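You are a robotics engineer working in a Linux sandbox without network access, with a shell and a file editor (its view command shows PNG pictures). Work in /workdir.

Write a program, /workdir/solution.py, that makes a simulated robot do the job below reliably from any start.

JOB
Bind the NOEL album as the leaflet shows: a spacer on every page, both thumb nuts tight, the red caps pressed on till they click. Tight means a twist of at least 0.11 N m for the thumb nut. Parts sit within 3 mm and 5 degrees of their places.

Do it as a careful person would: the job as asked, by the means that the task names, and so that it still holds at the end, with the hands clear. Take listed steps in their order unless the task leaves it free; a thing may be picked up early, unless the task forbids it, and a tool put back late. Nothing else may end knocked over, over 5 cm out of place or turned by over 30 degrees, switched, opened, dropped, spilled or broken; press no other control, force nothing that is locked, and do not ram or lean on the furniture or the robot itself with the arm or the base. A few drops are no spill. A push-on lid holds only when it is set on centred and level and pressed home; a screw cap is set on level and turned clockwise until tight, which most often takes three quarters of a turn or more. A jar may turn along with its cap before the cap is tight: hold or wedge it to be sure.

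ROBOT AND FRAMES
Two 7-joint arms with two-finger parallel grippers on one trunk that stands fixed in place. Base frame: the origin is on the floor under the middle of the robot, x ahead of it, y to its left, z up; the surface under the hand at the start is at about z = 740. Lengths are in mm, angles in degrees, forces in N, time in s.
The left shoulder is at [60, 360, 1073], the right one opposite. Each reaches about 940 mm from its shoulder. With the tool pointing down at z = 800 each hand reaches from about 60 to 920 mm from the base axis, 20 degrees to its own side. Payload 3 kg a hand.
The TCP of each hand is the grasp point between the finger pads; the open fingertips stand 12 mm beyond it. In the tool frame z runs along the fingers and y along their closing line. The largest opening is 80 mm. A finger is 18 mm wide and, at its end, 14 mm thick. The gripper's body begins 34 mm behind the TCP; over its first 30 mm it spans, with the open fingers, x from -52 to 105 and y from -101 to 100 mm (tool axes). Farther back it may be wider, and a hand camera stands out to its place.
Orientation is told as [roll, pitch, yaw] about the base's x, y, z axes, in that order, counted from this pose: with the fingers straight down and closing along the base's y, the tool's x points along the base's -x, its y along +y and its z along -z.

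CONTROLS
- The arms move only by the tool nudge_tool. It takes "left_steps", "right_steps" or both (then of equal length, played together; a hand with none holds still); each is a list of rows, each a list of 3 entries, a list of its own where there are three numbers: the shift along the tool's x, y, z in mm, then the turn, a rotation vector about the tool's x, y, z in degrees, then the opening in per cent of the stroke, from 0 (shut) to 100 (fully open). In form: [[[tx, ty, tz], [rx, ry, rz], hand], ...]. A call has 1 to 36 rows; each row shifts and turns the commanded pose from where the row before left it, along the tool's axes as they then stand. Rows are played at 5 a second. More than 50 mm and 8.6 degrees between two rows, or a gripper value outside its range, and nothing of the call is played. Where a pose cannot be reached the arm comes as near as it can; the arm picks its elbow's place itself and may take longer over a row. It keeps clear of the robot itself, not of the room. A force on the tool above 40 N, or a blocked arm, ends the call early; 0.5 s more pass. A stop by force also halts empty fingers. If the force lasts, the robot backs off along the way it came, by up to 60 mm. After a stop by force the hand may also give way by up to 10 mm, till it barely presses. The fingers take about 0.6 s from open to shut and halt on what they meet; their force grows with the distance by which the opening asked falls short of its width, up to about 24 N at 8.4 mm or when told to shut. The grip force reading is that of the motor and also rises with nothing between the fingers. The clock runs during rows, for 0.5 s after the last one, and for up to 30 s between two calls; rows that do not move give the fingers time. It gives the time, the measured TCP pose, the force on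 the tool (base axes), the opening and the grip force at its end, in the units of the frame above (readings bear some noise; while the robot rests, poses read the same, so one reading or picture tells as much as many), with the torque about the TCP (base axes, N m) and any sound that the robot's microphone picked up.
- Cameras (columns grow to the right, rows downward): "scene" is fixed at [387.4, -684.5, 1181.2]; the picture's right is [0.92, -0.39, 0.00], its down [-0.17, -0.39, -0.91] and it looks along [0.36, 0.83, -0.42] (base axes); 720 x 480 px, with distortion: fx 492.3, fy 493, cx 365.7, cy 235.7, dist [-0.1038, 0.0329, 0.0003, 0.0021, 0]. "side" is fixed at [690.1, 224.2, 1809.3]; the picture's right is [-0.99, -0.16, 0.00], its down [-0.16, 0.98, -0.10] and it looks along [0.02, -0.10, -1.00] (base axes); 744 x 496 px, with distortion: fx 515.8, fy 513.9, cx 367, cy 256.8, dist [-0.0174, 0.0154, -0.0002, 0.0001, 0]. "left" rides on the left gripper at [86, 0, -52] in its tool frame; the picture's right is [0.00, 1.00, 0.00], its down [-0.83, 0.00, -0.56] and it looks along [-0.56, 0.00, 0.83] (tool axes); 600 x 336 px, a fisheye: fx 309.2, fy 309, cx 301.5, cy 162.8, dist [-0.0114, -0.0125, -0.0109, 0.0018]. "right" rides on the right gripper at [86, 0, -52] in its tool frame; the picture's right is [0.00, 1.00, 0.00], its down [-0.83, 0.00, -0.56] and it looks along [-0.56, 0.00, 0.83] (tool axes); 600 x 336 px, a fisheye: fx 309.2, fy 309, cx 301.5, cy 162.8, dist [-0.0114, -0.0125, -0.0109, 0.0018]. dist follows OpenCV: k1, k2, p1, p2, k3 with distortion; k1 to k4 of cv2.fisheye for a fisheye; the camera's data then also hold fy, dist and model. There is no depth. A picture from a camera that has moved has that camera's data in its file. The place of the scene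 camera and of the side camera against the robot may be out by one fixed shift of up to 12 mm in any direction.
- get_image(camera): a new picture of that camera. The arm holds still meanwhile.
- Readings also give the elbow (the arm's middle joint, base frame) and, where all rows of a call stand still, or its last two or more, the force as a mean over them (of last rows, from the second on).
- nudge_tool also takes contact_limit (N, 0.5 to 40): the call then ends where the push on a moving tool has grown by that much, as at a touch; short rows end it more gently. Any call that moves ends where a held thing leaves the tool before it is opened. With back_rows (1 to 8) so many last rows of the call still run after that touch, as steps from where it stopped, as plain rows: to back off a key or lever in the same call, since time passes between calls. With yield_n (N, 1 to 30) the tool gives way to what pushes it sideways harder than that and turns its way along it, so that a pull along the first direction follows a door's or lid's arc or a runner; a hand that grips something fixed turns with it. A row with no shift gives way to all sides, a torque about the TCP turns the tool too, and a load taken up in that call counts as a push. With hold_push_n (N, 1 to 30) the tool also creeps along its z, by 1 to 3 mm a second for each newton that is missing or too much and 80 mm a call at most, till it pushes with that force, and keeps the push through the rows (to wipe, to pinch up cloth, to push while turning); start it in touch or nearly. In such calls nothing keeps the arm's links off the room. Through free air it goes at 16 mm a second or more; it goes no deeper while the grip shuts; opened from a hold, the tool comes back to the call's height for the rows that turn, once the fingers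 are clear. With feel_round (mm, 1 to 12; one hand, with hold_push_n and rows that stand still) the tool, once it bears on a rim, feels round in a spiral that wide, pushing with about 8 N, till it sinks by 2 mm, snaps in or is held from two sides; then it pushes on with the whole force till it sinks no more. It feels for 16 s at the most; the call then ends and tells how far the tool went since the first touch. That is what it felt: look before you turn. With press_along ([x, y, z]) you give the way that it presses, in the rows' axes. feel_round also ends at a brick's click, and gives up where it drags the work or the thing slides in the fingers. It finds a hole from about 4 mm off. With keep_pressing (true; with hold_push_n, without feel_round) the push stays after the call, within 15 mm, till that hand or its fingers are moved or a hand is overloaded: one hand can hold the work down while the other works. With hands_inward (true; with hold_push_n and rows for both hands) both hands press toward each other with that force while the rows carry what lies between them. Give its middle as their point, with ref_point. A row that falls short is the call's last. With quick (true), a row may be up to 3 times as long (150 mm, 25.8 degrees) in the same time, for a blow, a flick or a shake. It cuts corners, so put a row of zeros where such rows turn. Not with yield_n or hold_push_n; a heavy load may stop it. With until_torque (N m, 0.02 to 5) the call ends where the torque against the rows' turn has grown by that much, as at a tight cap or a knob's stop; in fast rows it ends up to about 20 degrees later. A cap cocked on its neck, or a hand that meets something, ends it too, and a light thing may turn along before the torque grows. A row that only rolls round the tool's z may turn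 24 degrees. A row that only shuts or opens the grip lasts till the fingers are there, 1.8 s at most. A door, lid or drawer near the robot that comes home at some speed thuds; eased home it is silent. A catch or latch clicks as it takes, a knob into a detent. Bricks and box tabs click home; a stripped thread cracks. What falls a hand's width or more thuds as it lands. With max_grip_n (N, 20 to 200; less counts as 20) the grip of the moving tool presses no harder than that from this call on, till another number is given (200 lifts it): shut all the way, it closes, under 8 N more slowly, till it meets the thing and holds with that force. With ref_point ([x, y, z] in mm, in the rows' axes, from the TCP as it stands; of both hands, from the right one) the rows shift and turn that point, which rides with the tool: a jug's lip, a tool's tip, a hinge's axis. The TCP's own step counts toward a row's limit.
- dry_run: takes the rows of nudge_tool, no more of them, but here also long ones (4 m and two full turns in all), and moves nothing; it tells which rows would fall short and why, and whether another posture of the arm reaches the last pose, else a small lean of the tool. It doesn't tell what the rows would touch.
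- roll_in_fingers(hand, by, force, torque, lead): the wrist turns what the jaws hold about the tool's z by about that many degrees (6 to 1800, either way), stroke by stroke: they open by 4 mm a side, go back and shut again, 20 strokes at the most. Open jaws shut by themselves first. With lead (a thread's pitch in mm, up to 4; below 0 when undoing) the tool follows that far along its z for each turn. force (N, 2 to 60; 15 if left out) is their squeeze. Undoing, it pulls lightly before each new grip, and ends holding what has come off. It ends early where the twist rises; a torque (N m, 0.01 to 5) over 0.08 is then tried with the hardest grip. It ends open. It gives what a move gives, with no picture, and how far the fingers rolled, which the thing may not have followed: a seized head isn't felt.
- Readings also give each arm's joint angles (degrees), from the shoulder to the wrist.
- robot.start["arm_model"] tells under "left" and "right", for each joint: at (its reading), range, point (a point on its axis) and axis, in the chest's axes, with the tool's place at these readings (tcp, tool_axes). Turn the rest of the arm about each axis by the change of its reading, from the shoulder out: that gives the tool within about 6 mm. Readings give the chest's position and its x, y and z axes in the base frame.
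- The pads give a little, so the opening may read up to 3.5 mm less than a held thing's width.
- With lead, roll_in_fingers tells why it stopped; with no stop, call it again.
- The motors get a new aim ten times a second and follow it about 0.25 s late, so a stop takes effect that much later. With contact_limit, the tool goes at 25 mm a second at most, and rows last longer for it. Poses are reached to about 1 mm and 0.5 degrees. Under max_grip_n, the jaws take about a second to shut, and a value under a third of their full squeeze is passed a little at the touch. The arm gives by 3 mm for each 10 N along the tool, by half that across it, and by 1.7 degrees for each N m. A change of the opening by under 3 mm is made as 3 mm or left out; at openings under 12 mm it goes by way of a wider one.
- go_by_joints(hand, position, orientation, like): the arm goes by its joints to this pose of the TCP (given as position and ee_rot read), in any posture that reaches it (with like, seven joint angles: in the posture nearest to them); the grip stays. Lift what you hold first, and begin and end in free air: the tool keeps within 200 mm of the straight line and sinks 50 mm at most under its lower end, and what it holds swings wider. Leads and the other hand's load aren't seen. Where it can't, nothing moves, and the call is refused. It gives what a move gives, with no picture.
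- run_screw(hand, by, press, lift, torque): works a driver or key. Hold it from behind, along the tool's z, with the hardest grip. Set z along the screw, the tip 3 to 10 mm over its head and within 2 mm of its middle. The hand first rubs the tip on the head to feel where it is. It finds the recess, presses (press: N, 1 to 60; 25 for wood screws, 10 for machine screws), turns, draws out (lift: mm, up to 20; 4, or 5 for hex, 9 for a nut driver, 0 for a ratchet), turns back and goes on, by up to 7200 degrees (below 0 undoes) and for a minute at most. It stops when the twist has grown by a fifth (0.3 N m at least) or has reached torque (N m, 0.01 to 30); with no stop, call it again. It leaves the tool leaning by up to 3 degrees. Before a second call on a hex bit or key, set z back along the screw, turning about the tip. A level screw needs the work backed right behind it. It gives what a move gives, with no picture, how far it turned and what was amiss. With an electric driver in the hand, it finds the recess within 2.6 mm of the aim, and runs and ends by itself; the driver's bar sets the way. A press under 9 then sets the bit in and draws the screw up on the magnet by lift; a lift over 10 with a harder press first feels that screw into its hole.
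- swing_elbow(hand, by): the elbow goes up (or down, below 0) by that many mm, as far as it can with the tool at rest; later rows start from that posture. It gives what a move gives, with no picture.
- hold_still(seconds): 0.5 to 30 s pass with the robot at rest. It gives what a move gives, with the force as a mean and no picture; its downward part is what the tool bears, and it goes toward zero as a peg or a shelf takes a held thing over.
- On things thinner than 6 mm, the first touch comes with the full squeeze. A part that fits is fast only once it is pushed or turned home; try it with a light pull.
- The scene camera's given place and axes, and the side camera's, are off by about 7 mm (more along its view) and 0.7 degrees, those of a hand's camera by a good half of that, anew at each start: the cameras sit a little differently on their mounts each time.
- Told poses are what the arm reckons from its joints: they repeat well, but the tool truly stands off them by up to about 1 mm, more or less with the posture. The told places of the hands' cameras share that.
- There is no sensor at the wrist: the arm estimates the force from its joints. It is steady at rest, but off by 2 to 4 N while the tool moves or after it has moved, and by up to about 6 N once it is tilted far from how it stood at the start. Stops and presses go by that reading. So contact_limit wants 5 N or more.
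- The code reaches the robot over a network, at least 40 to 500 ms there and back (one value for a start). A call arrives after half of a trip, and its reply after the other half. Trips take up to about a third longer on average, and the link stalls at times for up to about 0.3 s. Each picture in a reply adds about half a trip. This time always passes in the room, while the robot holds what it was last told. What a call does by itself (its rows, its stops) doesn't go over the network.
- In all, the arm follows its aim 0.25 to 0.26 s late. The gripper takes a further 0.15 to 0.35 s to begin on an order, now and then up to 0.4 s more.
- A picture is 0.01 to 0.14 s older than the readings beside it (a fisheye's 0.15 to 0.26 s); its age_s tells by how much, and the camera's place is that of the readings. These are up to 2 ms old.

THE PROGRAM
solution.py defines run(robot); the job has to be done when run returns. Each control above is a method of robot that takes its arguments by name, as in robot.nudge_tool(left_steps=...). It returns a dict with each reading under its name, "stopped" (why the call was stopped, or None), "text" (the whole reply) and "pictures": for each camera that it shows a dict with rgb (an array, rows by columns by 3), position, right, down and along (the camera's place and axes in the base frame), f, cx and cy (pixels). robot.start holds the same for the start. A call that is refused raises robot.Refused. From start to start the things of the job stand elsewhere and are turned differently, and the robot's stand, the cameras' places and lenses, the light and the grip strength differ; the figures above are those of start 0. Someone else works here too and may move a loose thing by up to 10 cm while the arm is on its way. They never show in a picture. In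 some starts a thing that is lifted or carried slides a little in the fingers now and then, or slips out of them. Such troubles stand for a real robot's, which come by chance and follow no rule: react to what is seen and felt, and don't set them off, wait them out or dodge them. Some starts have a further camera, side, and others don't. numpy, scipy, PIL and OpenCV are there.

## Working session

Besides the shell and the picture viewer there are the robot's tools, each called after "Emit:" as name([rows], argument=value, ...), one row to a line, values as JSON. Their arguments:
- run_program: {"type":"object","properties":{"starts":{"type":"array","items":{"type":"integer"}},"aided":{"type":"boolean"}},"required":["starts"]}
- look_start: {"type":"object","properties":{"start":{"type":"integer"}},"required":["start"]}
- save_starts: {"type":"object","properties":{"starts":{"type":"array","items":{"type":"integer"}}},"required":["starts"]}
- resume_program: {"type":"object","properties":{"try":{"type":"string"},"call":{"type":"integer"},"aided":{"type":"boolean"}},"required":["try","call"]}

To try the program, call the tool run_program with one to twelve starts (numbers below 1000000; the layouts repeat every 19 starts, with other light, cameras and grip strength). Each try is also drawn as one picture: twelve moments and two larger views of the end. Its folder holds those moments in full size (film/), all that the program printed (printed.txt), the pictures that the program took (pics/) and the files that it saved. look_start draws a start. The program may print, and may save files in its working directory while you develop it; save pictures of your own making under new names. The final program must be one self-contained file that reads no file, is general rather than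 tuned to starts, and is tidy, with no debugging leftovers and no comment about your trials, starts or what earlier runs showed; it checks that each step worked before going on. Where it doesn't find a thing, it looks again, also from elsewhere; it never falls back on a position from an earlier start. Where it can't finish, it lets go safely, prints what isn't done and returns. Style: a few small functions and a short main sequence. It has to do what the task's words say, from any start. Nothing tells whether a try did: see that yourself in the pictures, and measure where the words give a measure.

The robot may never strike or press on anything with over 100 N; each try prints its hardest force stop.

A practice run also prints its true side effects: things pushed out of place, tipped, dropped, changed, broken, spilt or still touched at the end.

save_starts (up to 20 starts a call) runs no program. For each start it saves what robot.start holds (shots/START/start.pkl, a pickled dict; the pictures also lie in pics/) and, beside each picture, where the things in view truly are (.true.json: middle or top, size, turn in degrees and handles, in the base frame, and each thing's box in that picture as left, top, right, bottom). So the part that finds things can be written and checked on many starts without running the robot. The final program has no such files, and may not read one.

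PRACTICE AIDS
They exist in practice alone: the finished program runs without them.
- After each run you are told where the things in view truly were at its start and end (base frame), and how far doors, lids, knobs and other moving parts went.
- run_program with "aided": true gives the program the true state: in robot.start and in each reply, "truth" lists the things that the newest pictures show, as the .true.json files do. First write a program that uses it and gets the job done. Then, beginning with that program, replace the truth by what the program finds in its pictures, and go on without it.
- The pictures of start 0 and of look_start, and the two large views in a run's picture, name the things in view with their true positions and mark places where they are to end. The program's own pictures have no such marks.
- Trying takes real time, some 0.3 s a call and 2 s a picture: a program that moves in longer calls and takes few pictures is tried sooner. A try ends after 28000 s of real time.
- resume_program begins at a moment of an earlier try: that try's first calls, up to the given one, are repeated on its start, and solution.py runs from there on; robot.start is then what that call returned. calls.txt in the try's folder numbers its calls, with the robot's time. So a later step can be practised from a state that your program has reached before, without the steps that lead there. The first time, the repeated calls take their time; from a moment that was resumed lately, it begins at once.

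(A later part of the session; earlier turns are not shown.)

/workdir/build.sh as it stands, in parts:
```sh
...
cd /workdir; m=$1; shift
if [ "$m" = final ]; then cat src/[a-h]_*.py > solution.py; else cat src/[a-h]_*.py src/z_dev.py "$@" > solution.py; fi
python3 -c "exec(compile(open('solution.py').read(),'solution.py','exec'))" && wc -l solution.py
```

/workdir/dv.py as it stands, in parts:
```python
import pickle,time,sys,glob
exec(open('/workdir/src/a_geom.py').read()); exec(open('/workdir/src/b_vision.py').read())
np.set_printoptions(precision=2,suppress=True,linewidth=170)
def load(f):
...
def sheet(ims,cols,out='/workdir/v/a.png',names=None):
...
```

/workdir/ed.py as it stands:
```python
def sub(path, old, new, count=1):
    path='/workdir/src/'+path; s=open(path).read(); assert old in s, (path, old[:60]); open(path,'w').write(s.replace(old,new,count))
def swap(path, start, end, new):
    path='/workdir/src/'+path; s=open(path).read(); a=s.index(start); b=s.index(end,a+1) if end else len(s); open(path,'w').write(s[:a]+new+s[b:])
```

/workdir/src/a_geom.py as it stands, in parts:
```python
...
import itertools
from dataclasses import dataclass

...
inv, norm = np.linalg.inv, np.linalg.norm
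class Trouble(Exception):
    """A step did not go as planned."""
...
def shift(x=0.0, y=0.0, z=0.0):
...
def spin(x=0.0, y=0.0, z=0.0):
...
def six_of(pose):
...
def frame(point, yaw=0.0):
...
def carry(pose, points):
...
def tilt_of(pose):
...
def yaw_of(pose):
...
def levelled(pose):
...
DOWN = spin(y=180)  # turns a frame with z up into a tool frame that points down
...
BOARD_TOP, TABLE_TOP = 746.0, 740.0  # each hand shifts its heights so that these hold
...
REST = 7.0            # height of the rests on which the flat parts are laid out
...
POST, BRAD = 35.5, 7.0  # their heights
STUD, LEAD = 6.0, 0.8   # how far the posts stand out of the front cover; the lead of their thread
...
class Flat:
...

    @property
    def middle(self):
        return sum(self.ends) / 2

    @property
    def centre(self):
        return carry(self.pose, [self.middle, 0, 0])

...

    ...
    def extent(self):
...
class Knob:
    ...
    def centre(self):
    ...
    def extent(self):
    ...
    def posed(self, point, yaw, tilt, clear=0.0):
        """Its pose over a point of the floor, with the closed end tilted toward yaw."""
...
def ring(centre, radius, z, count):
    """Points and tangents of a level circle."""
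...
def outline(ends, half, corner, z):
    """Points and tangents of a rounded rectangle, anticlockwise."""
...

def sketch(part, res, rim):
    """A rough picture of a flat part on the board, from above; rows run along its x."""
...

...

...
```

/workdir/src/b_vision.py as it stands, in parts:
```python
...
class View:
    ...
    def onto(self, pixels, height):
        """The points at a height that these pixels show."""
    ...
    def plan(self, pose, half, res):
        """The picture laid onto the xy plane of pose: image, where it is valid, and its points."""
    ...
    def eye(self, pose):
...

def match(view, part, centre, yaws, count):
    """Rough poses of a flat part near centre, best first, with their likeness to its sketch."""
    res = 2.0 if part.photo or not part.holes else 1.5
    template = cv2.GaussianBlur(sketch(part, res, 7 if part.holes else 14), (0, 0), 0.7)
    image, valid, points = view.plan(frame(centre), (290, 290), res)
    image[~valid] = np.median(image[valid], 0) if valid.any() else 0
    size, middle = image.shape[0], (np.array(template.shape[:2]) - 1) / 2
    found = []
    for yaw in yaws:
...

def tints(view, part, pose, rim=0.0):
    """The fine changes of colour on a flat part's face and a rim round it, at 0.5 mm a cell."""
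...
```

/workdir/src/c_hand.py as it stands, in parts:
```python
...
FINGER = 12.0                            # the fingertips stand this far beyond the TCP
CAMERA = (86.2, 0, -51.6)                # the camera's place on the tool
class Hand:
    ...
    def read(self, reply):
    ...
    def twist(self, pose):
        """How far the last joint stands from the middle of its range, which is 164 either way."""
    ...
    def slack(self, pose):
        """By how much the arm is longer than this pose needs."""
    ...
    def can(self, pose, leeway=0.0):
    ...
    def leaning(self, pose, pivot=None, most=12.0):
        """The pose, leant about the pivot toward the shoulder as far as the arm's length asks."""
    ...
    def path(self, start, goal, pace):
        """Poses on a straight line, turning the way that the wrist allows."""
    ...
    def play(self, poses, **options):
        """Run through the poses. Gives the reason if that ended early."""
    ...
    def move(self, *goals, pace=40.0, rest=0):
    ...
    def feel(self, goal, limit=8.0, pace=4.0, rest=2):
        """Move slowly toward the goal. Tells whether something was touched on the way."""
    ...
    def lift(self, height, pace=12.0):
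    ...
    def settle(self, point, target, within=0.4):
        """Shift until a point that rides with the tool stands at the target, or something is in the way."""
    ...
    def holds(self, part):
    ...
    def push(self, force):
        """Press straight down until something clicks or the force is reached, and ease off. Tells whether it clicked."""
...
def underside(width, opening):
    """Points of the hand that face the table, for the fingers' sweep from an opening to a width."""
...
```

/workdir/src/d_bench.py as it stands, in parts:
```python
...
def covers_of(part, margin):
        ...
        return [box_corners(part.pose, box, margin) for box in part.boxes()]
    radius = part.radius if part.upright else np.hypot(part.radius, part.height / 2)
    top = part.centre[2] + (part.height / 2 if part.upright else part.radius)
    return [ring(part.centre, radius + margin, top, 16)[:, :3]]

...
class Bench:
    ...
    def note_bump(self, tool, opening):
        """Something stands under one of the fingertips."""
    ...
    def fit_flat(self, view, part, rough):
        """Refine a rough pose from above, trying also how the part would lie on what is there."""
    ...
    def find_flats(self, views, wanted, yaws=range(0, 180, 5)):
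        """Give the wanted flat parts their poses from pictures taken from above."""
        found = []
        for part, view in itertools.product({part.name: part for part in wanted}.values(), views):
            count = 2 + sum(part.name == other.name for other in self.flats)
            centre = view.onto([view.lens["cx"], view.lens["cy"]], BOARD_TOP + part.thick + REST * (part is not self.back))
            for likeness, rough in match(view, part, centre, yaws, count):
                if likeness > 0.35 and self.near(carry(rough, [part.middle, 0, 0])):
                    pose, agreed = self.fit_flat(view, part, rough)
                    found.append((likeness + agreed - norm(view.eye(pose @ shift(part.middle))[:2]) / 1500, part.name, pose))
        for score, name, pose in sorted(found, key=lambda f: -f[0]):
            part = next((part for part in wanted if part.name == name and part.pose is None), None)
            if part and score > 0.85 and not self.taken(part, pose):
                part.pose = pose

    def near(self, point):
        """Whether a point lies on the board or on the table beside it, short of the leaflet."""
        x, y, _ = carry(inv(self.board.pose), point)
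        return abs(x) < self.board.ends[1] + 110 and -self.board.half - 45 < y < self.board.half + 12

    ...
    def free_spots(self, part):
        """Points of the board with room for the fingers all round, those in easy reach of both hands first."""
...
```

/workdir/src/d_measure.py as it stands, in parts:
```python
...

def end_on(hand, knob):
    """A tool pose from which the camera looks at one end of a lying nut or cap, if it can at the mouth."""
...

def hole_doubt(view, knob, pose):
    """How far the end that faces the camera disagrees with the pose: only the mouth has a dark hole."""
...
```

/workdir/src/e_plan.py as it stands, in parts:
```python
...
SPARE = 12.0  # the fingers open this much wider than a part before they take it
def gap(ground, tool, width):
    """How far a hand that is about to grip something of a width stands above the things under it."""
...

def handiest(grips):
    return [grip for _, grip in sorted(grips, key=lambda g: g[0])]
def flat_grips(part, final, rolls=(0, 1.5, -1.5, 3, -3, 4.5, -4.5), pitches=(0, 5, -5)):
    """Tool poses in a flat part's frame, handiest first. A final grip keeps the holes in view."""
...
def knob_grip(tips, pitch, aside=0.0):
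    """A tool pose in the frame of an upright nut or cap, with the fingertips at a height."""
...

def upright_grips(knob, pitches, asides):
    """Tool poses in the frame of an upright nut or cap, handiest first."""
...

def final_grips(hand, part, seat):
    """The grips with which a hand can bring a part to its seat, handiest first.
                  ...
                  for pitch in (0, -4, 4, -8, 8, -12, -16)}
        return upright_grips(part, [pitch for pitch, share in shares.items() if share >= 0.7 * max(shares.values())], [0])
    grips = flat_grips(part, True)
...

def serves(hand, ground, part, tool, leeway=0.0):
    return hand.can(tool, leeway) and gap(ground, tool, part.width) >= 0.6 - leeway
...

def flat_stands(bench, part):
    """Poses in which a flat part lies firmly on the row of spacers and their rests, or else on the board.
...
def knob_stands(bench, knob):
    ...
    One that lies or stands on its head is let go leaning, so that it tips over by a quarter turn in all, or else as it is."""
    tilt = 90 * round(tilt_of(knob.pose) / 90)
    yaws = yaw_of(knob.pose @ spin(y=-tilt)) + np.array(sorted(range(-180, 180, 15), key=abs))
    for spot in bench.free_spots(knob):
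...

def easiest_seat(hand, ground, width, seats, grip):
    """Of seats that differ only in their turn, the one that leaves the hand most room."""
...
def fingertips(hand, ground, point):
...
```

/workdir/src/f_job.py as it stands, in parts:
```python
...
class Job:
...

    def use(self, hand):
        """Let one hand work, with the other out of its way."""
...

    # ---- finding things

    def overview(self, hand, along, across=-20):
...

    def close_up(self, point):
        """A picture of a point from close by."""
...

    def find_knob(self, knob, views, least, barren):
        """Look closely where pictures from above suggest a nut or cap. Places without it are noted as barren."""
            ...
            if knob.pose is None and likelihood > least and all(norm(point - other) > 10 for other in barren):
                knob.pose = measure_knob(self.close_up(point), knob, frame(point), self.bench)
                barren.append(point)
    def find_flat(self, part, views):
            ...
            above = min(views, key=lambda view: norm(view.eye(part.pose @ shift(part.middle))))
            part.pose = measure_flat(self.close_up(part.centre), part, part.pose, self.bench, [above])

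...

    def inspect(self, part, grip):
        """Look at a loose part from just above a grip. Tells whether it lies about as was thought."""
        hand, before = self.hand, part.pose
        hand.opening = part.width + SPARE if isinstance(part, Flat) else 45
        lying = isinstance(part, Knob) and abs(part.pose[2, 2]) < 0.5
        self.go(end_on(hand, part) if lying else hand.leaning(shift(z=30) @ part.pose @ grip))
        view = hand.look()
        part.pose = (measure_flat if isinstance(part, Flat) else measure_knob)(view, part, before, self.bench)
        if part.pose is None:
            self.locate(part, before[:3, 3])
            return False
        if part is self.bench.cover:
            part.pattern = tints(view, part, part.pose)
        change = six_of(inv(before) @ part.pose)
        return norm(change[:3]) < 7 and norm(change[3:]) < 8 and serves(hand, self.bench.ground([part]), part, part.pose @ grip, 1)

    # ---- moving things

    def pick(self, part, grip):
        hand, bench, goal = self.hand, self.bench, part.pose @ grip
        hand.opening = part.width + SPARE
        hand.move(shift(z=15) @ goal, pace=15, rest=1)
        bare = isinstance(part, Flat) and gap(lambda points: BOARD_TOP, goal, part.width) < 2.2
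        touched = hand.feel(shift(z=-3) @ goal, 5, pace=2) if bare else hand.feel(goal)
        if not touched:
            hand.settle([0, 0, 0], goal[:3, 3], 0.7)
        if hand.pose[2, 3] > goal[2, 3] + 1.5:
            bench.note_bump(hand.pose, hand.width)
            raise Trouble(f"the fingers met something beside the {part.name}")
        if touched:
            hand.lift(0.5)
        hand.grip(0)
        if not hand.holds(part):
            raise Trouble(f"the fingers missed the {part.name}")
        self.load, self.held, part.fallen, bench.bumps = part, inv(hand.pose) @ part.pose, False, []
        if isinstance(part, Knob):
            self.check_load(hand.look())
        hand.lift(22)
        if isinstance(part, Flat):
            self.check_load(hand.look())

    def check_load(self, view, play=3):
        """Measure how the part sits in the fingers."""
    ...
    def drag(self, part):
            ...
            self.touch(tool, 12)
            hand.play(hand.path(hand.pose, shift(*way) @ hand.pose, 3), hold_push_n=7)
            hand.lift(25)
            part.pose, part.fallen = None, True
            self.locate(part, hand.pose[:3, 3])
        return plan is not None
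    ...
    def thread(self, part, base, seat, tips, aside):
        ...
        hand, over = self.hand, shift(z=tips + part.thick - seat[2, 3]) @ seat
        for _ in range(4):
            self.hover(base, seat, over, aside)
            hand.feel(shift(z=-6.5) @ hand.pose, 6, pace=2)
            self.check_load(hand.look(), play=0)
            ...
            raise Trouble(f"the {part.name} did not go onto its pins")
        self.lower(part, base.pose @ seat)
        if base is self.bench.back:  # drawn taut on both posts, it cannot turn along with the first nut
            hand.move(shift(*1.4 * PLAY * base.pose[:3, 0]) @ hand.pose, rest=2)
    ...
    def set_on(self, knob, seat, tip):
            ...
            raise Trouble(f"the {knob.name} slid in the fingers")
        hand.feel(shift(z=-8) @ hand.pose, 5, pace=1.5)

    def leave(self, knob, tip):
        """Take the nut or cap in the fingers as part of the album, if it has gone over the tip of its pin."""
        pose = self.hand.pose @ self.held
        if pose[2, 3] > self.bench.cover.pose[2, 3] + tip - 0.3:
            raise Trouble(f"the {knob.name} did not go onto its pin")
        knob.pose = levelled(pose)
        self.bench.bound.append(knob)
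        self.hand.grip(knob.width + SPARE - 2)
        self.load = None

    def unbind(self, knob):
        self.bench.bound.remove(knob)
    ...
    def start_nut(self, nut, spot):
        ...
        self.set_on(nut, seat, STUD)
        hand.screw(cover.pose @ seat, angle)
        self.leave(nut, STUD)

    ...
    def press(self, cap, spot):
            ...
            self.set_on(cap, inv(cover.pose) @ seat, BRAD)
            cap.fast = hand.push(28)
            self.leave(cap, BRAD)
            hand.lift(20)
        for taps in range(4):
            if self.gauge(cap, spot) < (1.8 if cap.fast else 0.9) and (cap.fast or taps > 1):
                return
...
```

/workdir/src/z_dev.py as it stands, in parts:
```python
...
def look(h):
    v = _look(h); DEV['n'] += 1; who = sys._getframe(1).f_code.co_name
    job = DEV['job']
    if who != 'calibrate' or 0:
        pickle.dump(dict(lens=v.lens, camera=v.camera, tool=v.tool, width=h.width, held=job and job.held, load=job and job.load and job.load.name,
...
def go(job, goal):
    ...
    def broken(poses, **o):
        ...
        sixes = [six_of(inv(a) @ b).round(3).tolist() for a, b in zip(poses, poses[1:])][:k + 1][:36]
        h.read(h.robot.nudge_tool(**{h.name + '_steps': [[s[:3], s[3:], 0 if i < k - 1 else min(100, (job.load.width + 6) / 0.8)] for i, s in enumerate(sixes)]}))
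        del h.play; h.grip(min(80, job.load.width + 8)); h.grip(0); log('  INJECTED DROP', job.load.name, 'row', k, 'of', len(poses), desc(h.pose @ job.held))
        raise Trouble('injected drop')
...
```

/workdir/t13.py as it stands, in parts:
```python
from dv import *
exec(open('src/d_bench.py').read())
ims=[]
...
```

View /workdir/v/a.png

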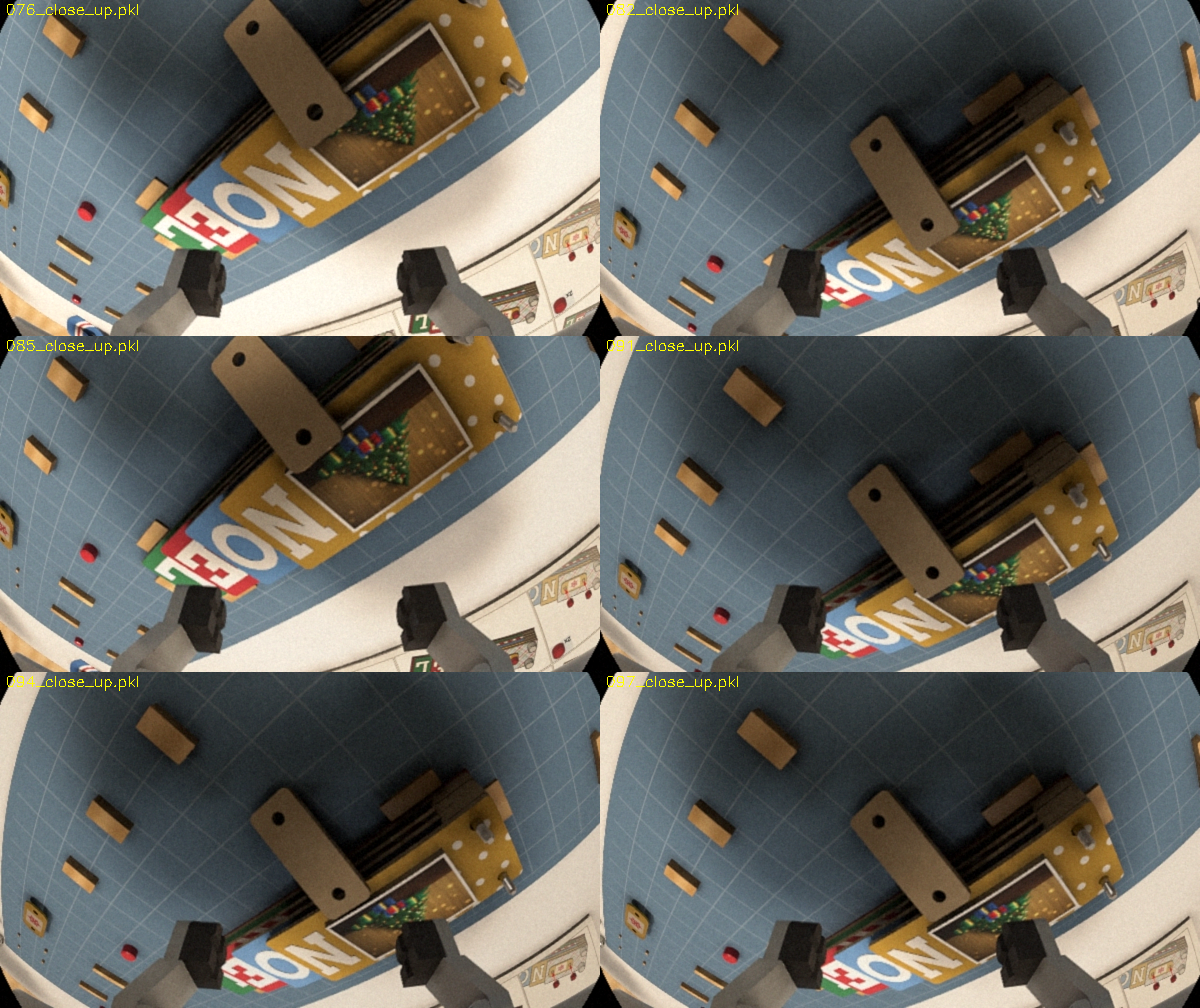

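```bash
cd /workdir && cp -r src src_bak_025 && grep -n "\.width\|holds(" src/[a-h]_*.py | grep -v "self.width\b" | cut -c1-170
```

```text
src/c_hand.py:125:    def holds(self, part):
src/c_hand.py:203:        view = View(told.lens, told.camera @ step(guess[:6]), told.tool, hand.width)
src/e_plan.py:72:    return hand.can(tool, leeway) and gap(ground, tool, part.width) >= 0.6 - leeway
src/f_job.py:137:        hand.opening = part.width + SPARE if isinstance(part, Flat) else 45
src/f_job.py:154:        hand.opening = part.width + SPARE
src/f_job.py:156:        bare = isinstance(part, Flat) and gap(lambda points: BOARD_TOP, goal, part.width) < 2.2
src/f_job.py:161:            bench.note_bump(hand.pose, hand.width)
src/f_job.py:166:        if not hand.holds(part):
src/f_job.py:178:        if not hand.holds(part):
src/f_job.py:186:        self.hand.grip(self.load.width + SPARE - 2)
src/f_job.py:258:        if part and hand.holds(part):
src/f_job.py:260:        if part and hand.holds(part):
src/f_job.py:264:        hand.grip(max(hand.opening, hand.width + 10))
src/f_job.py:347:        goal = shift(z=max(0.6, 1.0 - gap(self.bench.ground([part], 0.5), goal, part.width))) @ goal
src/f_job.py:401:        self.hand.grip(knob.width + SPARE - 2)
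src/f_job.py:449:        if not hand.holds(nut):
src/f_job.py:466:            hand.grip(nut.width + SPARE - 2)
src/f_job.py:479:            seat = easiest_seat(hand, self.bench.ground([cap]), cap.width, [cover.pose @ seat for seat in seats], inv(self.held))
```

```bash
cd /workdir && python3 - <<'E'
from ed import *
sub('a_geom.py','from dataclasses import dataclass','from dataclasses import dataclass, replace')
sub('a_geom.py','''    @property
    def width(self):
        return 2 * self.half

''','')
sub('a_geom.py','''    @property
    def upright(self):
        return tilt_of(self.pose) < 20
''','''    @property
    def tilt(self):
        """0 if it stands upright, 90 if it lies, 180 if it stands on its head."""
        return 90 * round(tilt_of(self.pose) / 90)
''')
sub('d_bench.py','''    radius = part.radius if part.upright else np.hypot(part.radius, part.height / 2)
    top = part.centre[2] + (part.height / 2 if part.upright else part.radius)
    return [ring(part.centre, radius + margin, top, 16)[:, :3]]''','''    radius, rise = (np.hypot(part.radius, part.height / 2), part.radius) if part.tilt == 90 else (part.radius, part.height / 2)
    return [ring(part.centre, radius + margin, part.centre[2] + rise, 16)[:, :3]]''')
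sub('c_hand.py','''    def holds(self, part):
        return -4 < self.width - part.width < 2''','''    def holds(self, width):
        return -4 < self.width - width < 2''')
swap('d_measure.py','def end_on(','def hole_doubt','')
sub('e_plan.py','''def handiest(grips):''','''def in_sight(ground, tool, point):
    """Whether nothing stands between the camera on a tool and a point."""
    ray = np.linspace(point, carry(tool, CAMERA), 40)
    return (ray[:, 2] > ground(ray)).all()


def vantage(hand, ground, point, height, yaw):
    """A tool pose over a point from which the camera sees it, with about that yaw if that can be."""
    poses = [frame(point + [0, 0, height], yaw + turn) @ DOWN for turn in (0, 25, -25, 180, 60, -60, 120, -120)]
    return hand.leaning(max(poses, key=lambda pose: (abs(hand.twist(pose)) <= 156, in_sight(ground, pose, point + [0, 0, 5]))), most=25)


def span(part, grip):
    """How wide a part is between the fingers of a grip."""
    return float(np.ptp(part.extent[np.abs(grip[:3, 1]).argmax()]))


def handiest(grips):''')
swap('e_plan.py','def upright_grips','def final_grips','''def upright_grips(knob, pitches, asides=(0,), turn=15):
    """Tool poses in the frame of an upright nut or cap, handiest first."""
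    return handiest((abs(pitch) / 5 + abs(aside) + (tips - 2.5) ** 2 / 2, spin(z=yaw) @ knob_grip(tips, pitch, aside))
                    for yaw, pitch, aside, tips in itertools.product(range(0, 360, turn), pitches, asides, (2.5, 3.5, 5.5, 7))
                    if tips <= knob.height - 5)


def any_grips(part):
    """The grips with which a part may be moved from where it lies, handiest first."""
    if isinstance(part, Flat):
        plumb = -np.degrees(np.arcsin(part.pose[2, 1]))
        grips, across = flat_grips(part, False), replace(part, ends=(-part.half, part.half), half=part.ends[1])
        if part.middle == 0:
            grips += [spin(z=90) @ grip for grip in flat_grips(across, False, pitches=(0, 5, -5, 15, -15))]
        return grips + flat_grips(part, False, [roll for roll in plumb + np.arange(-3, 4) if 5 < abs(roll) < 17])
    tipping = [shift(z=part.height / 2) @ spin(y=lean - part.tilt) @ spin(z=flip) @ shift(z=FINGER - depth) @ DOWN
               for lean, depth, flip in itertools.product((38, 32, 25) if part.tilt else (), (2.5, 1, 0), (0, 180))]
    plain = upright_grips(part, (0, 5, -5, 12, -12, 20, -20), (0, 3, -3, 5.5, -5.5), 90 if part.tilt == 90 else 15)
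    return tipping + [inv(part.posed((0, 0, 0), 0, part.tilt)) @ grip for grip in plain]


''')
sub('e_plan.py',"if share >= 0.7 * max(shares.values())], [0])","if share >= 0.7 * max(shares.values())])")
swap('e_plan.py','def serves','def flat_stands','''def serves(hand, ground, part, pose, grip, leeway=0.0):
    """Whether a hand can make a grip on a part in a pose, and see the part."""
    tool = pose @ grip
    return (hand.can(tool, leeway) and gap(ground, tool, span(part, grip)) >= 0.6 - leeway
            and in_sight(ground, tool, carry(tool, [0, 0, FINGER - 5 - leeway])))


def first_serving(hand, ground, part, pose, grips):
    """The first of some final grips with which a hand can take a part from a pose, if there is one."""
    if tilt_of(pose) < 45:
        return next((grip for grip in grips if serves(hand, ground, part, pose, grip)), None)


''')
swap('e_plan.py','''    tilt = 90 * round(tilt_of(knob.pose) / 90)
    yaws''','def easiest_seat','''    tilt, spots = knob.tilt, bench.free_spots(knob)
    yaws = yaw_of(knob.pose @ spin(y=-tilt)) + np.array(sorted(range(-180, 180, 15), key=abs))
    for spot in spots[:60 if tilt else None]:
        yield knob.posed(spot, yaws[0], max(0, tilt - 90)), [knob.posed(spot, yaw, max(0, tilt - 62)) for yaw in yaws]
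    for spot in spots if tilt else []:
        if norm((spot - knob.centre)[:2]) > 30:
            yield knob.posed(spot, yaws[0], tilt), [knob.posed(spot, yaw, tilt) for yaw in yaws]


def relay_plan(bench, hands, binder, part, finals):
    """A hand, its grip, the pose to let go in and the pose that the part then takes.

    There the binding hand can take the part with one of the final grips; with none given, any free place will do."""
    ground, holders = bench.ground([part]), []
    if isinstance(part, Knob) and part.tilt == 180:
        part.pose = easiest_seat(hands[0], ground, part.width, [part.pose @ spin(z=yaw) for yaw in range(0, 360, 15)], any_grips(part)[0])
    for hand in hands:
        grips = (grip for grip in any_grips(part) if serves(hand, ground, part, part.pose, grip))
        holders += [(hand, grip) for grip in itertools.islice(grips, 40)]
    stands = (flat_stands if isinstance(part, Flat) else knob_stands)(bench, part)
    for stand, releases in itertools.islice(stands, 250 if holders else 0):
        reaching = [(hand, grip) for hand, grip in holders if hand.slack(stand @ DOWN) > -30]
        if reaching and (not finals or first_serving(binder, ground, part, stand, finals) is not None):
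            for (hand, grip), release in itertools.product(reaching, releases):
                if serves(hand, ground, part, release, grip):
                    return hand, grip, release, stand
    return None


def drag_plan(bench, hands, part):
    """A hand, the pose in which its shut fingers bear on a flat part, and a free way onto the bare board.

    The way ends where the part can be gripped, or else at least where it lies flat."""
    ground, bare, wide = (bench.ground([part], margin) for margin in (1.5, 0, 6))
    rim = carry(part.pose, outline(np.add(part.ends, (1.5, -1.5)), part.half - 1.5, 0.1, -part.thick)[:, :3])
    spots = [carry(part.pose, [part.middle, share * part.half, 3 * bool(part.photo)]) for share in (0, 0.3, -0.3)]
    tools = [(hand, fingertips(hand, ground, spot)) for hand in hands for spot in spots]
    grips, second_best = flat_grips(part, False, [0], [0]), None
    for length, heading in itertools.product((14, 22, 30, 38, 46, 54, 66, 80, 100, 125, 150), range(0, 360, 15)):
        way = carry(spin(z=yaw_of(bench.board.pose) + heading), [length, 0, 0])
        stages = np.arange(0, 1.05, 4 / length)[:, None, None] * way
        if (bare(rim + stages) > np.maximum(rim[:, 2] + 1, bare(rim))).any() or (bare(rim + way) != BOARD_TOP).any():
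            continue
        stand = shift(*way[:2], BOARD_TOP + part.thick - part.pose[2, 3]) @ levelled(part.pose)
        for hand, tool in tools:
            points = carry(tool, underside(0, 0)) + stages
            if hand.can(tool) and hand.can(shift(*way) @ tool, 1) and (points[..., 2] > ground(points) + 0.5).all():
                if first_serving(hand, ground, part, stand, grips) is not None:
                    return hand, tool, way
                if not second_best and (wide(rim + way) == BOARD_TOP).all() and (wide(rim) != BOARD_TOP).any():
                    second_best = hand, tool, way
                break
    return second_best


''')
# job
sub('f_job.py','''    def use(self, hand):''','''    @property
    def girth(self):
        """How wide the load is between the fingers."""
        return span(self.load, inv(self.held))

    def use(self, hand):''')
sub('f_job.py','''    # ---- finding things
''','''    def look_from(self, pose, opening):
        """Take a picture from a tool pose, or from as much higher as the open fingers need."""
        self.hand.opening = opening
        self.go(shift(z=max(0, 4 - gap(self.bench.ground(), pose, opening - SPARE))) @ pose)
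        return self.hand.look()

    # ---- finding things
''')
swap('f_job.py','    def close_up','    def find_knob','''    def close_up(self, part, point):
        """A picture from close by of a point where a part may be."""
        hand = self.use(self.nearest(point)[0])
        return self.look_from(vantage(hand, self.bench.ground([part]), point, 56, hand.heading(point) - 20 * hand.side), 60)

''')
sub('f_job.py','self.close_up(point)','self.close_up(knob, point)')
sub('f_job.py','self.close_up(part.centre)','self.close_up(part, part.centre)')
swap('f_job.py','    def inspect','    def check_load','''    def inspect(self, part, grip):
        """Look at a loose part from just above a grip. Tells whether it lies about as was thought."""
        hand, before, ground = self.hand, part.pose, self.bench.ground([part])
        if isinstance(part, Knob) and part.tilt == 90:
            view = self.look_from(vantage(hand, ground, part.centre, 38, yaw_of(before @ spin(y=-90))), 45)
        else:
            view = self.look_from(hand.leaning(shift(z=30) @ before @ grip), span(part, grip) + SPARE if isinstance(part, Flat) else 45)
        part.pose = (measure_flat if isinstance(part, Flat) else measure_knob)(view, part, before, self.bench)
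        if part.pose is None:
            self.locate(part, before[:3, 3])
            return False
        if part is self.bench.cover:
            part.pattern = tints(view, part, part.pose)
        change = six_of(inv(before) @ part.pose)
        return norm(change[:3]) < 7 and norm(change[3:]) < 8 and serves(hand, ground, part, part.pose, grip, 1)

    # ---- moving things

    def pick(self, part, grip):
        hand, bench, goal, width = self.hand, self.bench, part.pose @ grip, span(part, grip)
        hand.opening = width + SPARE
        if norm(six_of(inv(hand.pose) @ goal)[3:]) > 20:
            self.go(shift(z=30) @ goal)
        hand.move(shift(z=15) @ goal, pace=15, rest=1)
        bare = isinstance(part, Flat) and gap(lambda points: BOARD_TOP, goal, width) < 2.2
        touched = hand.feel(shift(z=-3) @ goal, 5, pace=2) if bare else hand.feel(goal)
        if not touched:
            hand.settle([0, 0, 0], goal[:3, 3], 0.7)
        if hand.pose[2, 3] > goal[2, 3] + 1.5:
            bench.note_bump(hand.pose, hand.width)
            raise Trouble(f"the fingers met something beside the {part.name}")
        if touched:
            hand.lift(0.5)
        hand.grip(0)
        if not hand.holds(width):
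            raise Trouble(f"the fingers missed the {part.name}")
        self.load, self.held, part.fallen, bench.bumps = part, inv(hand.pose) @ part.pose, False, []
        if isinstance(part, Knob):
            self.check_load(hand.look())
        hand.lift(22)
        if isinstance(part, Flat):
            self.check_load(hand.look())

''')
sub('f_job.py','''        if not hand.holds(part):
            raise Trouble(f"the {part.name} is not in the fingers")''','''        if not hand.holds(self.girth):
            raise Trouble(f"the {part.name} is not in the fingers")''')
sub('f_job.py','self.hand.grip(self.load.width + SPARE - 2)','self.hand.grip(self.girth + SPARE - 2)')
sub('f_job.py','if part and hand.holds(part):','if part and hand.holds(self.girth):',2)
sub('f_job.py','goal, part.width))) @ goal','goal, self.girth))) @ goal')
sub('f_job.py','if not hand.holds(nut):','if not hand.holds(nut.width):')
sub('f_job.py','''            hand.play(hand.path(hand.pose, shift(*way) @ hand.pose, 3), hold_push_n=7)
            hand.lift(25)
            part.pose, part.fallen = None, True
            self.locate(part, hand.pose[:3, 3])''','''            hand.play(hand.path(hand.pose, shift(*way) @ hand.pose, 1.5 if tilt_of(part.pose) > 8 else 3), hold_push_n=7)
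            hand.lift(25)
            part.pose, part.fallen = None, True
            self.follow_board()
            self.locate(part, tool[:3, 3] + way)''')
sub('f_job.py','''        for _ in range(4):
            self.hover(base, seat, over, aside)
''','''        for nudge in ((0, 0), (0, 0), (0.9, 0), (-0.9, 0), (0, 0.9), (0, -0.9)):
            self.hover(base, seat, shift(*nudge) @ over, aside)
''')
sub('f_job.py','''        self.lower(part, base.pose @ seat)
''','''        self.lower(part, base.pose @ shift(*nudge) @ seat)
''')
swap('f_job.py','''        hand.feel(shift(z=-8) @ hand.pose, 5, pace=1.5)''','    def unbind','''        hand.feel(shift(z=-8) @ hand.pose, 5, pace=1.5)
        if (inv(self.bench.cover.pose) @ hand.pose @ self.held)[2, 3] > tip + 1.5:
            raise Trouble(f"the {knob.name} did not go onto its pin")

    def leave(self, knob):
        """Let go of a nut or cap that is now part of the album."""
        knob.pose, self.load = levelled(self.hand.pose @ self.held), None
        self.bench.bound.append(knob)
        self.hand.grip(knob.width + SPARE - 2)

''')
sub('f_job.py','''        hand.screw(cover.pose @ seat, angle)
        self.leave(nut, STUD)''','''        hand.screw(cover.pose @ seat, angle)
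        self.leave(nut)''')
sub('f_job.py','''            cap.fast = hand.push(28)
            self.leave(cap, BRAD)
''','''            cap.fast = hand.push(28)
            if not cap.fast and (inv(cover.pose) @ hand.pose @ self.held)[2, 3] > BRAD - 0.3:
                raise Trouble("the cap did not go onto its brad")
            self.leave(cap)
''')
sub('z_dev.py',"(job.load.width + 6)","(job.girth + 6)"); sub('z_dev.py',"job.load.width + 8","job.girth + 8")
sub('z_dev.py',"who = sys._getframe(1).f_code.co_name\n    job =","who = sys._getframe(1).f_code.co_name\n    if who == 'look_from': who = sys._getframe(2).f_code.co_name\n    job =")
E
grep -n "upright\b" src/[a-h]_*.py; ./build.sh dev
```

```text
src/a_geom.py:154:        """0 if it stands upright, 90 if it lies, 180 if it stands on its head."""
src/a_geom.py:220:    """The two lines along which an upright cylinder stands out against its background."""
src/e_plan.py:52:    """A tool pose in the frame of an upright nut or cap, with the fingertips at a height."""
src/e_plan.py:57:    """Tool poses in the frame of an upright nut or cap, handiest first."""
1904 solution.py
```

```bash
cd /workdir && python3 - <<'E'
from ed import *
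sub('b_vision.py','def match(view, part, centre, yaws, count):\n    """Rough poses of a flat part near centre, best first, with their likeness to its sketch."""',
 'def match(view, part, centre, yaws, count, rim):\n    """Rough poses of a flat part near centre, best first, with their likeness to its sketch with a rim of board."""')
sub('b_vision.py','sketch(part, res, 7 if part.holes else 14)','sketch(part, res, rim)')
sub('b_vision.py','def tints(','''def mottle(view, pose):
    """How much the colour varies over a small patch round a pose."""
    image, _, _ = view.plan(pose, (8, 15), 1)
    return norm(np.diff(np.log(image + 10), axis=2).std((0, 1)))


def tints(''')
swap('d_bench.py','''        for part, view in itertools.product({part.name''','''        for score, name, pose in sorted''','''        for part, view in itertools.product({part.name: part for part in wanted}.values(), views):
            count = 2 + sum(part.name == other.name for other in self.flats)
            beds = [(BOARD_TOP, 14) if part is self.back else (BOARD_TOP + REST, 7)]
            if part.fallen:
                beds.append((max(other.pose[2, 3] for other in self.bound if other in self.flats), 0))
            for height, rim in beds:
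                centre = view.onto([view.lens["cx"], view.lens["cy"]], height + part.thick)
                for likeness, rough in match(view, part, centre, yaws, count, rim):
                    if likeness > 0.35 and self.near(carry(rough, [part.middle, 0, 0])):
                        pose, agreed = self.fit_flat(view, part, rough)
                        doubt = norm(view.eye(pose @ shift(part.middle))[:2]) / 1500
                        if part in self.spacers:
                            doubt += 5 * max(0, mottle(view, pose) - 0.06)
                        if DBG: print(part.name, rim, round(likeness,2), round(agreed,2), round(doubt,2), round(mottle(view,pose),3), desc(pose@shift(part.middle)))
                        found.append((likeness + agreed - doubt, part.name, pose))
''')
E
cat > t33.py <<'E'
exec(open('/workdir/t1.py').read()); DBG=True
def state_before(run,n):
    best=None
    for f in glob.glob(f'runs/{run}/state_*.pkl'):
        k=pickle.load(open(f,'rb'))[1]
        if k<=n and (best is None or k>best[0]): best=(k,f)
    job=thaw_file(best[1]); b=job.bench
    for p,(k,P) in zip(b.flats+b.knobs+[b.board],rec(run,n)['poses']): p.pose=P
    return job,b
if __name__=='__main__':
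  for run,n in (('025_start51',156),('025_start68',175),('025_start68',74),('025_start68',83)):
    job,b=state_before(run,n); part=[p for p in b.flats if p.pose is None][0]; part.fallen=True; t=time.time()
    b.find_flats([vw(rec(run,n)),vw(rec(run,n+1))],[part]); print('=>',run,part.name,part.pose is not None and desc(part.pose),time.time()-t)
E
python3 t33.py | awk '/=>/ || $3+$4>0.9 || /^spacer/ && $3+$4>0.8' | cut -c1-120
```

```text
label 0 0.55 0.75 0.1 0.365 [803.72  36.6  777.23  17.9   -0.38  95.12]
label 0 0.64 0.82 0.06 0.357 [803.7   36.7  777.13  17.9    0.25  95.13]
=> 025_start51 label [803.7   36.7  777.13  17.9    0.25  95.13] 7.479577302932739
label 0 0.65 0.88 0.06 0.342 [805.67  55.79 781.08  20.16  -1.53  87.54]
=> 025_start68 label [805.67  55.79 781.08  20.16  -1.53  87.54] 7.079904794692993
spacer 7 0.72 0.72 0.26 0.083 [656.32 323.14 756.65   0.     0.    90.17]
spacer 7 0.62 0.36 0.18 0.009 [909.24 350.17 756.31   0.     0.   179.36]
spacer 7 0.61 0.52 1.17 0.281 [812.68  43.47 774.48  -0.26   0.02  90.28]
spacer 7 0.59 0.32 0.17 0.01 [587.42 313.95 742.69   0.9    0.37 179.26]
spacer 7 0.59 0.38 0.19 0.009 [ 909.08 -116.59  757.04    0.      0.      0.85]
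spacer 7 0.58 0.29 0.12 0.011 [577.85 117.66 759.06   0.     0.    89.25]
spacer 0 0.55 0.42 0.3 0.095 [659.94 266.88 767.08  -1.04  -0.03   1.59]
spacer 0 0.46 0.72 0.26 0.083 [657.43 320.94 760.19   0.22  -0.53  89.83]
spacer 0 0.4 0.46 1.09 0.266 [793.98 125.78 786.05  16.78   1.8    2.38]
spacer 7 0.67 0.73 0.27 0.076 [656.12 322.61 756.82   0.     0.    89.86]
spacer 7 0.66 0.31 0.16 0.01 [587.19 223.99 742.97   0.5    0.56 179.45]
spacer 7 0.64 0.48 1.15 0.284 [812.62  43.52 775.01  -0.02  -0.2   89.38]
spacer 7 0.6 0.38 0.19 0.008 [909.26 293.56 755.81   0.     0.   179.34]
spacer 7 0.59 0.38 0.19 0.009 [ 909.11 -186.22  757.15    0.      0.      0.58]
spacer 7 0.57 0.33 0.15 0.015 [573.24  50.43 747.09  -0.57  -6.23  85.52]
spacer 0 0.68 0.38 0.33 0.094 [650.04 258.36 766.53  -1.58  -0.02  -0.49]
spacer 0 0.45 0.66 0.6 0.169 [811.2  133.38 782.82  26.26   1.75  90.41]
spacer 0 0.42 0.73 0.27 0.076 [657.22 319.67 760.33   0.51  -0.11  89.54]
=> 025_start68 spacer False 7.717436790466309
spacer 7 0.71 0.71 0.27 0.084 [646.25 322.61 758.88   0.24  -0.37  90.17]
spacer 7 0.63 0.33 0.18 0.009 [903.8  -99.95 756.15   0.     0.     2.83]
spacer 7 0.63 0.36 0.16 0.009 [898.81 321.39 756.2    0.     0.   179.88]
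spacer 7 0.62 0.48 1.13 0.274 [805.62  45.19 775.14  -0.19  -0.91  87.16]
spacer 7 0.59 0.3 0.17 0.009 [898.34 345.79 756.82   0.     0.   178.03]
spacer 7 0.58 0.4 0.16 0.015 [903.51 -69.8  755.6    0.     0.     1.  ]
spacer 0 0.52 0.39 0.41 0.106 [640.92 263.27 762.3   -0.18 -21.2    3.14]
spacer 0 0.47 0.71 0.27 0.084 [646.68 321.72 760.15   0.29  -0.65  90.  ]
spacer 0 0.37 0.44 0.29 0.084 [653.58 307.29 765.48 -10.84   1.86 132.14]
spacer 7 0.68 0.73 0.27 0.075 [646.75 320.74 760.61   0.59  -0.35  90.12]
spacer 7 0.63 0.35 0.16 0.01 [ 899.43  255.82  756.39    0.      0.   -179.81]
spacer 7 0.63 0.34 0.18 0.01 [ 904.03 -172.82  756.53    0.      0.      2.75]
spacer 7 0.62 0.49 1.16 0.286 [805.67  46.77 774.82  -0.02   0.07  89.78]
spacer 7 0.57 0.59 0.34 0.108 [649.85 243.96 766.58  26.36  -4.24  89.03]
spacer 7 0.57 0.38 0.16 0.01 [ 903.85 -149.74  756.45    0.      0.      0.9 ]
spacer 0 0.69 0.36 0.4 0.098 [640.87 261.89 762.69   0.39 -21.14   2.9 ]
spacer 0 0.46 0.72 0.27 0.074 [646.68 320.89 760.46   0.57  -0.35  90.16]
spacer 0 0.43 0.61 0.6 0.17 [803.1  135.36 786.01  26.45  -0.22  90.97]
spacer 0 0.38 0.75 1.15 0.257 [ 653.23 -166.14  758.59    1.72    0.35   -0.15]
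=> 025_start68 spacer False 8.22874116897583
```

```bash
cd /workdir && cat > t34.py <<'E'
exec(open('/workdir/t33.py').read().split("if __name__")[0]); DBG=False
import os, multiprocessing as mp
cv2.setNumThreads(1)
def cases():
    out=[]
    for d in sorted(glob.glob('runs/02[1256789]_*')+glob.glob('runs/03*')):
        if not os.path.exists(d+'/truth.pkl'): continue
        run=d[5:]; T=pickle.load(open(d+'/truth.pkl','rb')); pics=[tr for c,n,tr in T if n=='get_image']
        files={int(f.split('/')[-1][:3]):f for f in glob.glob(d+'/[0-9]*.pkl')}; seen=set()
        for n in sorted(files):
            if n>22 and 'overview' in files[n] and 'overview' in files.get(n+1,'') and 'overview' in files.get(n-1,'') and 'overview' not in files.get(n-2,''):
                r=rec(run,n); lost=[i for i,(k,P) in enumerate(r['poses'][:11]) if P is None]
                if not lost: continue
                key=(lost[0],tuple(tuple(t['centre']) for t in pics[n-1] if t['name'].split()[-1] in ('page','strip','cover','plate')))
                if key in seen: continue
                seen.add(key); out.append((run,n,lost[0],pics[n-1]+pics[n]))
    return out
def one(c):
    run,n,i,tr=c; job,b=state_before(run,n); part=b.flats[i]; part.fallen=True
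    b.find_flats([vw(rec(run,n)),vw(rec(run,n+1))],[part])
    kind={'spacer':'strip','label':'plate','front cover':'cover'}.get(part.name,'page')
    if part.pose is None: return run,n,part.name,'NONE'
    t=min([t for t in tr if t['name'].endswith(kind)],key=lambda t:norm((t['centre']-part.centre)[:2]))
    e=norm((t['centre']-part.centre)[:2]); return run,n,part.name,'ok' if e<10 else 'BAD',round(e,1),t['tilt'],t['centre']
if __name__=='__main__':
    C=cases(); R=mp.Pool(os.cpu_count()).map(one,C,1); print(len(R),sum(r[3]=='ok' for r in R))
    for r in R:
        if r[3]!='ok' or len(sys.argv)>1: print(*r)
E
nproc; time OMP_NUM_THREADS=1 python3 t34.py
```

```text
2
49 46
022_start43 53 spacer BAD 206.4 0 [810.0, 88.0, 753.0]
022_start43 108 spacer BAD 297.1 0 [808.0, 87.0, 760.0]
025_start68 74 spacer NONE
real	2m44.141s
user	5m20.229s
sys	0m1.089s
```

```bash
cd /workdir && python3 - <<'E'
from ed import *
sub('b_vision.py','def match(','''def hues(image):
    """A picture with most of its shading taken out."""
    logs = np.log(image + 10)
    return logs - 0.8 * logs.mean(2, keepdims=True)


def match(''')
sub('b_vision.py','template = cv2.GaussianBlur(sketch(part, res, rim), (0, 0), 0.7)','template = hues(cv2.GaussianBlur(sketch(part, res, rim), (0, 0), 0.7))')
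sub('b_vision.py','''    image[~valid] = np.median(image[valid], 0) if valid.any() else 0
''','''    image[~valid] = np.median(image[valid], 0) if valid.any() else 0
    image = hues(image)
''')
E
time OMP_NUM_THREADS=1 python3 t34.py; python3 t33.py | awk '/=>/ || $3+$4-$5>0.75' | cut -c1-120
```

```text
49 44
022_start43 53 spacer BAD 189.6 0 [810.0, 88.0, 753.0]
022_start43 108 spacer BAD 129.4 0 [808.0, 87.0, 760.0]
025_start68 74 spacer NONE
025_start68 87 spacer BAD 392.1 31 [759.0, 72.0, 763.0]
025_start70 46 spacer NONE
label 7 0.59 0.75 0.1 0.365 [803.75  36.55 777.01  17.89  -0.36  95.44]
label 0 0.48 0.44 0.05 0.252 [822.53  37.11 773.92  -0.42   0.08   6.54]
label 7 0.65 0.82 0.06 0.357 [803.72  36.7  776.99  17.86  -0.12  95.02]
label 0 0.65 0.82 0.06 0.358 [803.71  36.69 777.11  17.72   1.79  95.33]
=> 025_start51 label [803.71  36.69 777.11  17.72   1.79  95.33] 7.4070823192596436
label 7 0.64 0.87 0.1 0.314 [805.38  55.36 781.74  21.11  -1.26  87.57]
label 0 0.62 0.83 0.1 0.314 [805.41  55.29 781.77  19.25   5.02  88.4 ]
label 0 0.49 0.42 0.1 0.204 [787.64   8.31 769.99  11.6    0.41  91.63]
label 7 0.66 0.85 0.07 0.344 [805.67  55.75 781.5   18.36   5.47  88.3 ]
label 0 0.78 0.88 0.06 0.342 [805.67  55.79 781.08  20.16  -1.53  87.54]
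label 0 0.47 0.45 0.06 0.208 [787.98   7.92 770.25  11.58   0.22  91.48]
=> 025_start68 label [805.67  55.79 781.08  20.16  -1.53  87.54] 7.253677129745483
spacer 7 0.64 0.36 0.18 0.009 [909.31 350.65 756.14   0.     0.   179.43]
spacer 7 0.63 0.72 0.26 0.083 [656.32 323.14 756.65   0.     0.    90.17]
spacer 7 0.61 0.38 0.19 0.009 [ 909.08 -116.59  757.04    0.      0.      0.85]
spacer 7 0.62 0.38 0.19 0.008 [909.26 293.56 755.81   0.     0.   179.34]
spacer 7 0.62 0.38 0.19 0.009 [ 909.11 -186.22  757.15    0.      0.      0.58]
spacer 7 0.6 0.73 0.27 0.076 [656.12 322.61 756.82   0.     0.    89.86]
=> 025_start68 spacer False 6.848113298416138
spacer 7 0.64 0.36 0.16 0.009 [898.68 321.01 756.54   0.     0.   179.88]
spacer 7 0.64 0.36 0.17 0.01 [903.18 -86.65 756.96   0.     0.     1.17]
spacer 7 0.62 0.71 0.27 0.084 [646.25 322.61 758.88   0.24  -0.37  90.17]
spacer 7 0.58 0.43 0.14 0.022 [899.17 290.38 756.27   0.     0.     0.47]
spacer 7 0.56 0.86 0.11 0.021 [759.38  71.68 762.37  -0.16 -28.41  90.78]
spacer 7 0.64 0.34 0.18 0.01 [ 904.03 -172.82  756.53    0.      0.      2.75]
spacer 7 0.64 0.36 0.16 0.01 [ 899.69  246.69  755.97    0.      0.   -179.9 ]
spacer 7 0.6 0.73 0.27 0.075 [646.75 320.74 760.61   0.59  -0.35  90.12]
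spacer 7 0.6 0.38 0.16 0.01 [ 903.85 -149.74  756.45    0.      0.      0.9 ]
=> 025_start68 spacer [759.38  71.68 762.37  -0.16 -28.41  90.78] 7.0396482944488525
real	2m55.515s
user	5m42.298s
sys	0m1.264s
```

```bash
cd /workdir && cat > t35.py <<'E'
exec(open('/workdir/t33.py').read().split("if __name__")[0]); DBG=False
ims=[]
for run,n in (('022_start43',53),('022_start43',108),('025_start68',74),('025_start70',46)):
    job,b=state_before(run,n); part=[p for p in b.flats if p.pose is None][0]; v=vw(rec(run,n))
    T=pickle.load(open(f'runs/{run}/truth.pkl','rb')); pics=[tr for c,k,tr in T if k=='get_image']
    print(run,[(t['centre'],t['tilt']) for t in pics[n-1] if 'strip' in t['name']])
    centre = v.onto([v.lens["cx"], v.lens["cy"]], 756.5)
    for l,p in match(v,part,centre,range(0,180,5),14,7):
        im,_,_=v.plan(p,(8,15),1); print('  ',round(l,2),desc(p)[[0,1,5]].round(),np.diff(np.log(im+10),axis=2).mean((0,1)),end=';')
    print(); ims.append(v.lens['rgb'].copy())
sheet(ims,2)
E
python3 t35.py
```

```text
022_start43 [([810.0, 88.0, 753.0], 0), ([810.0, 88.0, 760.0], 0), ([774.0, 44.0, 763.0], 30), ([680.0, -105.0, 755.0], 0)]
   0.9 [ 680. -104.   90.] [-0.17 -0.29];   0.65 [907. 296. 175.] [-0.06 -0.11];   0.64 [656. 274.  90.] [-0.08 -0.09];   0.61 [ 906. -124.    5.] [-0.   -0.08];   0.58 [656. 198.  90.] [-0.07 -0.11];   0.56 [578. 198.  75.] [-0.08 -0.13];   0.56 [910. 324.   0.] [-0.06 -0.11];   0.55 [905. 265.   0.] [-0.06 -0.1 ];   0.53 [584. 102.  90.] [-0.08 -0.12];   0.53 [771.  44.  85.] [-0.19 -0.31];   0.52 [595.  -2.   0.] [-0.   -0.05];   0.51 [ 907. -152.  175.] [-0.   -0.07];   0.51 [ 902. -101.   15.] [-0.   -0.07];   0.49 [837. 333.  85.] [-0.16 -0.27];
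022_start43 [([807.0, 87.0, 753.0], 0), ([808.0, 87.0, 760.0], 0), ([808.0, 87.0, 766.0], 0), ([808.0, 87.0, 773.0], 0)]
   0.68 [ 906. -221.  175.] [-0.02 -0.11];   0.64 [ 906. -393.    0.] [-0.08 -0.11];   0.63 [ 905. -262.    0.] [-0.03 -0.11];   0.61 [ 905. -371.    5.] [-0.07 -0.11];   0.59 [ 905. -285.    5.] [-0.03 -0.11];   0.58 [ 652. -223.  175.] [-0.02 -0.1 ];   0.58 [ 905. -327.    0.] [-0.04 -0.12];   0.57 [ 908. -432.    5.] [-0.07 -0.11];   0.56 [ 910. -187.  170.] [-0.  -0.1];   0.54 [594. -90.   0.] [-0.  -0.1];   0.53 [ 878. -580.  175.] [ 0.02 -0.05];   0.53 [ 825. -562.    0.] [-0.25 -0.11];   0.48 [ 916. -484.   10.] [-0.07 -0.11];   0.48 [ 651. -445.   90.] [-0.07 -0.12];
025_start68 [([811.0, 137.0, 753.0], 0), ([811.0, 137.0, 760.0], 0), ([811.0, 138.0, 766.0], 0), ([772.0, 68.0, 766.0], 37)]
   0.64 [908. 352. 175.] [-0.08 -0.12];   0.63 [656. 323.  90.] [-0.09 -0.09];   0.61 [ 907. -112.    5.] [-0.07 -0.09];   0.58 [578. 212.  80.] [-0.09 -0.12];   0.57 [910. 374.   0.] [-0.08 -0.12];   0.56 [814. 137.  90.] [-0.27 -0.75];   0.56 [656. 247.  90.] [-0.08 -0.11];   0.55 [595.  -1.   0.] [-0.07 -0.1 ];   0.54 [905. 328. 170.] [-0.07 -0.1 ];   0.53 [ 909. -137.  175.] [-0.07 -0.1 ];   0.53 [578.  13. 100.] [-0.07 -0.1 ];   0.51 [595. 226.   0.] [-0.09 -0.12];   0.5 [835. 121.   0.] [-0.25 -0.58];   0.49 [838. 384.  85.] [-0.19 -0.3 ];
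025_start70 [([809.0, 138.0, 753.0], 0), ([773.0, 100.0, 758.0], 21), ([680.0, 5.0, 755.0], 0), ([680.0, -55.0, 755.0], 0)]
   0.91 [680.   7.  90.] [-0.16 -0.3 ];   0.86 [680. -53.  90.] [-0.17 -0.3 ];   0.64 [654. 325.  90.] [-0.08 -0.1 ];   0.63 [906. -68.   5.] [-0.02 -0.09];   0.61 [905. 364. 175.] [-0.  -0.1];   0.59 [654. 248.  90.] [-0.08 -0.12];   0.54 [593.  26.   0.] [-0.   -0.06];   0.52 [906. 396.   5.] [-0.   -0.11];   0.52 [907. -93. 175.] [-0.02 -0.09];   0.5 [899. 336. 165.] [ 0.01 -0.08];   0.5 [591. 250. 175.] [-0.09 -0.13];   0.49 [905. -33. 175.] [-0.02 -0.09];   0.49 [756. 328.   0.] [-0.34 -0.36];   0.48 [672. 307.   0.] [-0.09 -0.1 ];
```

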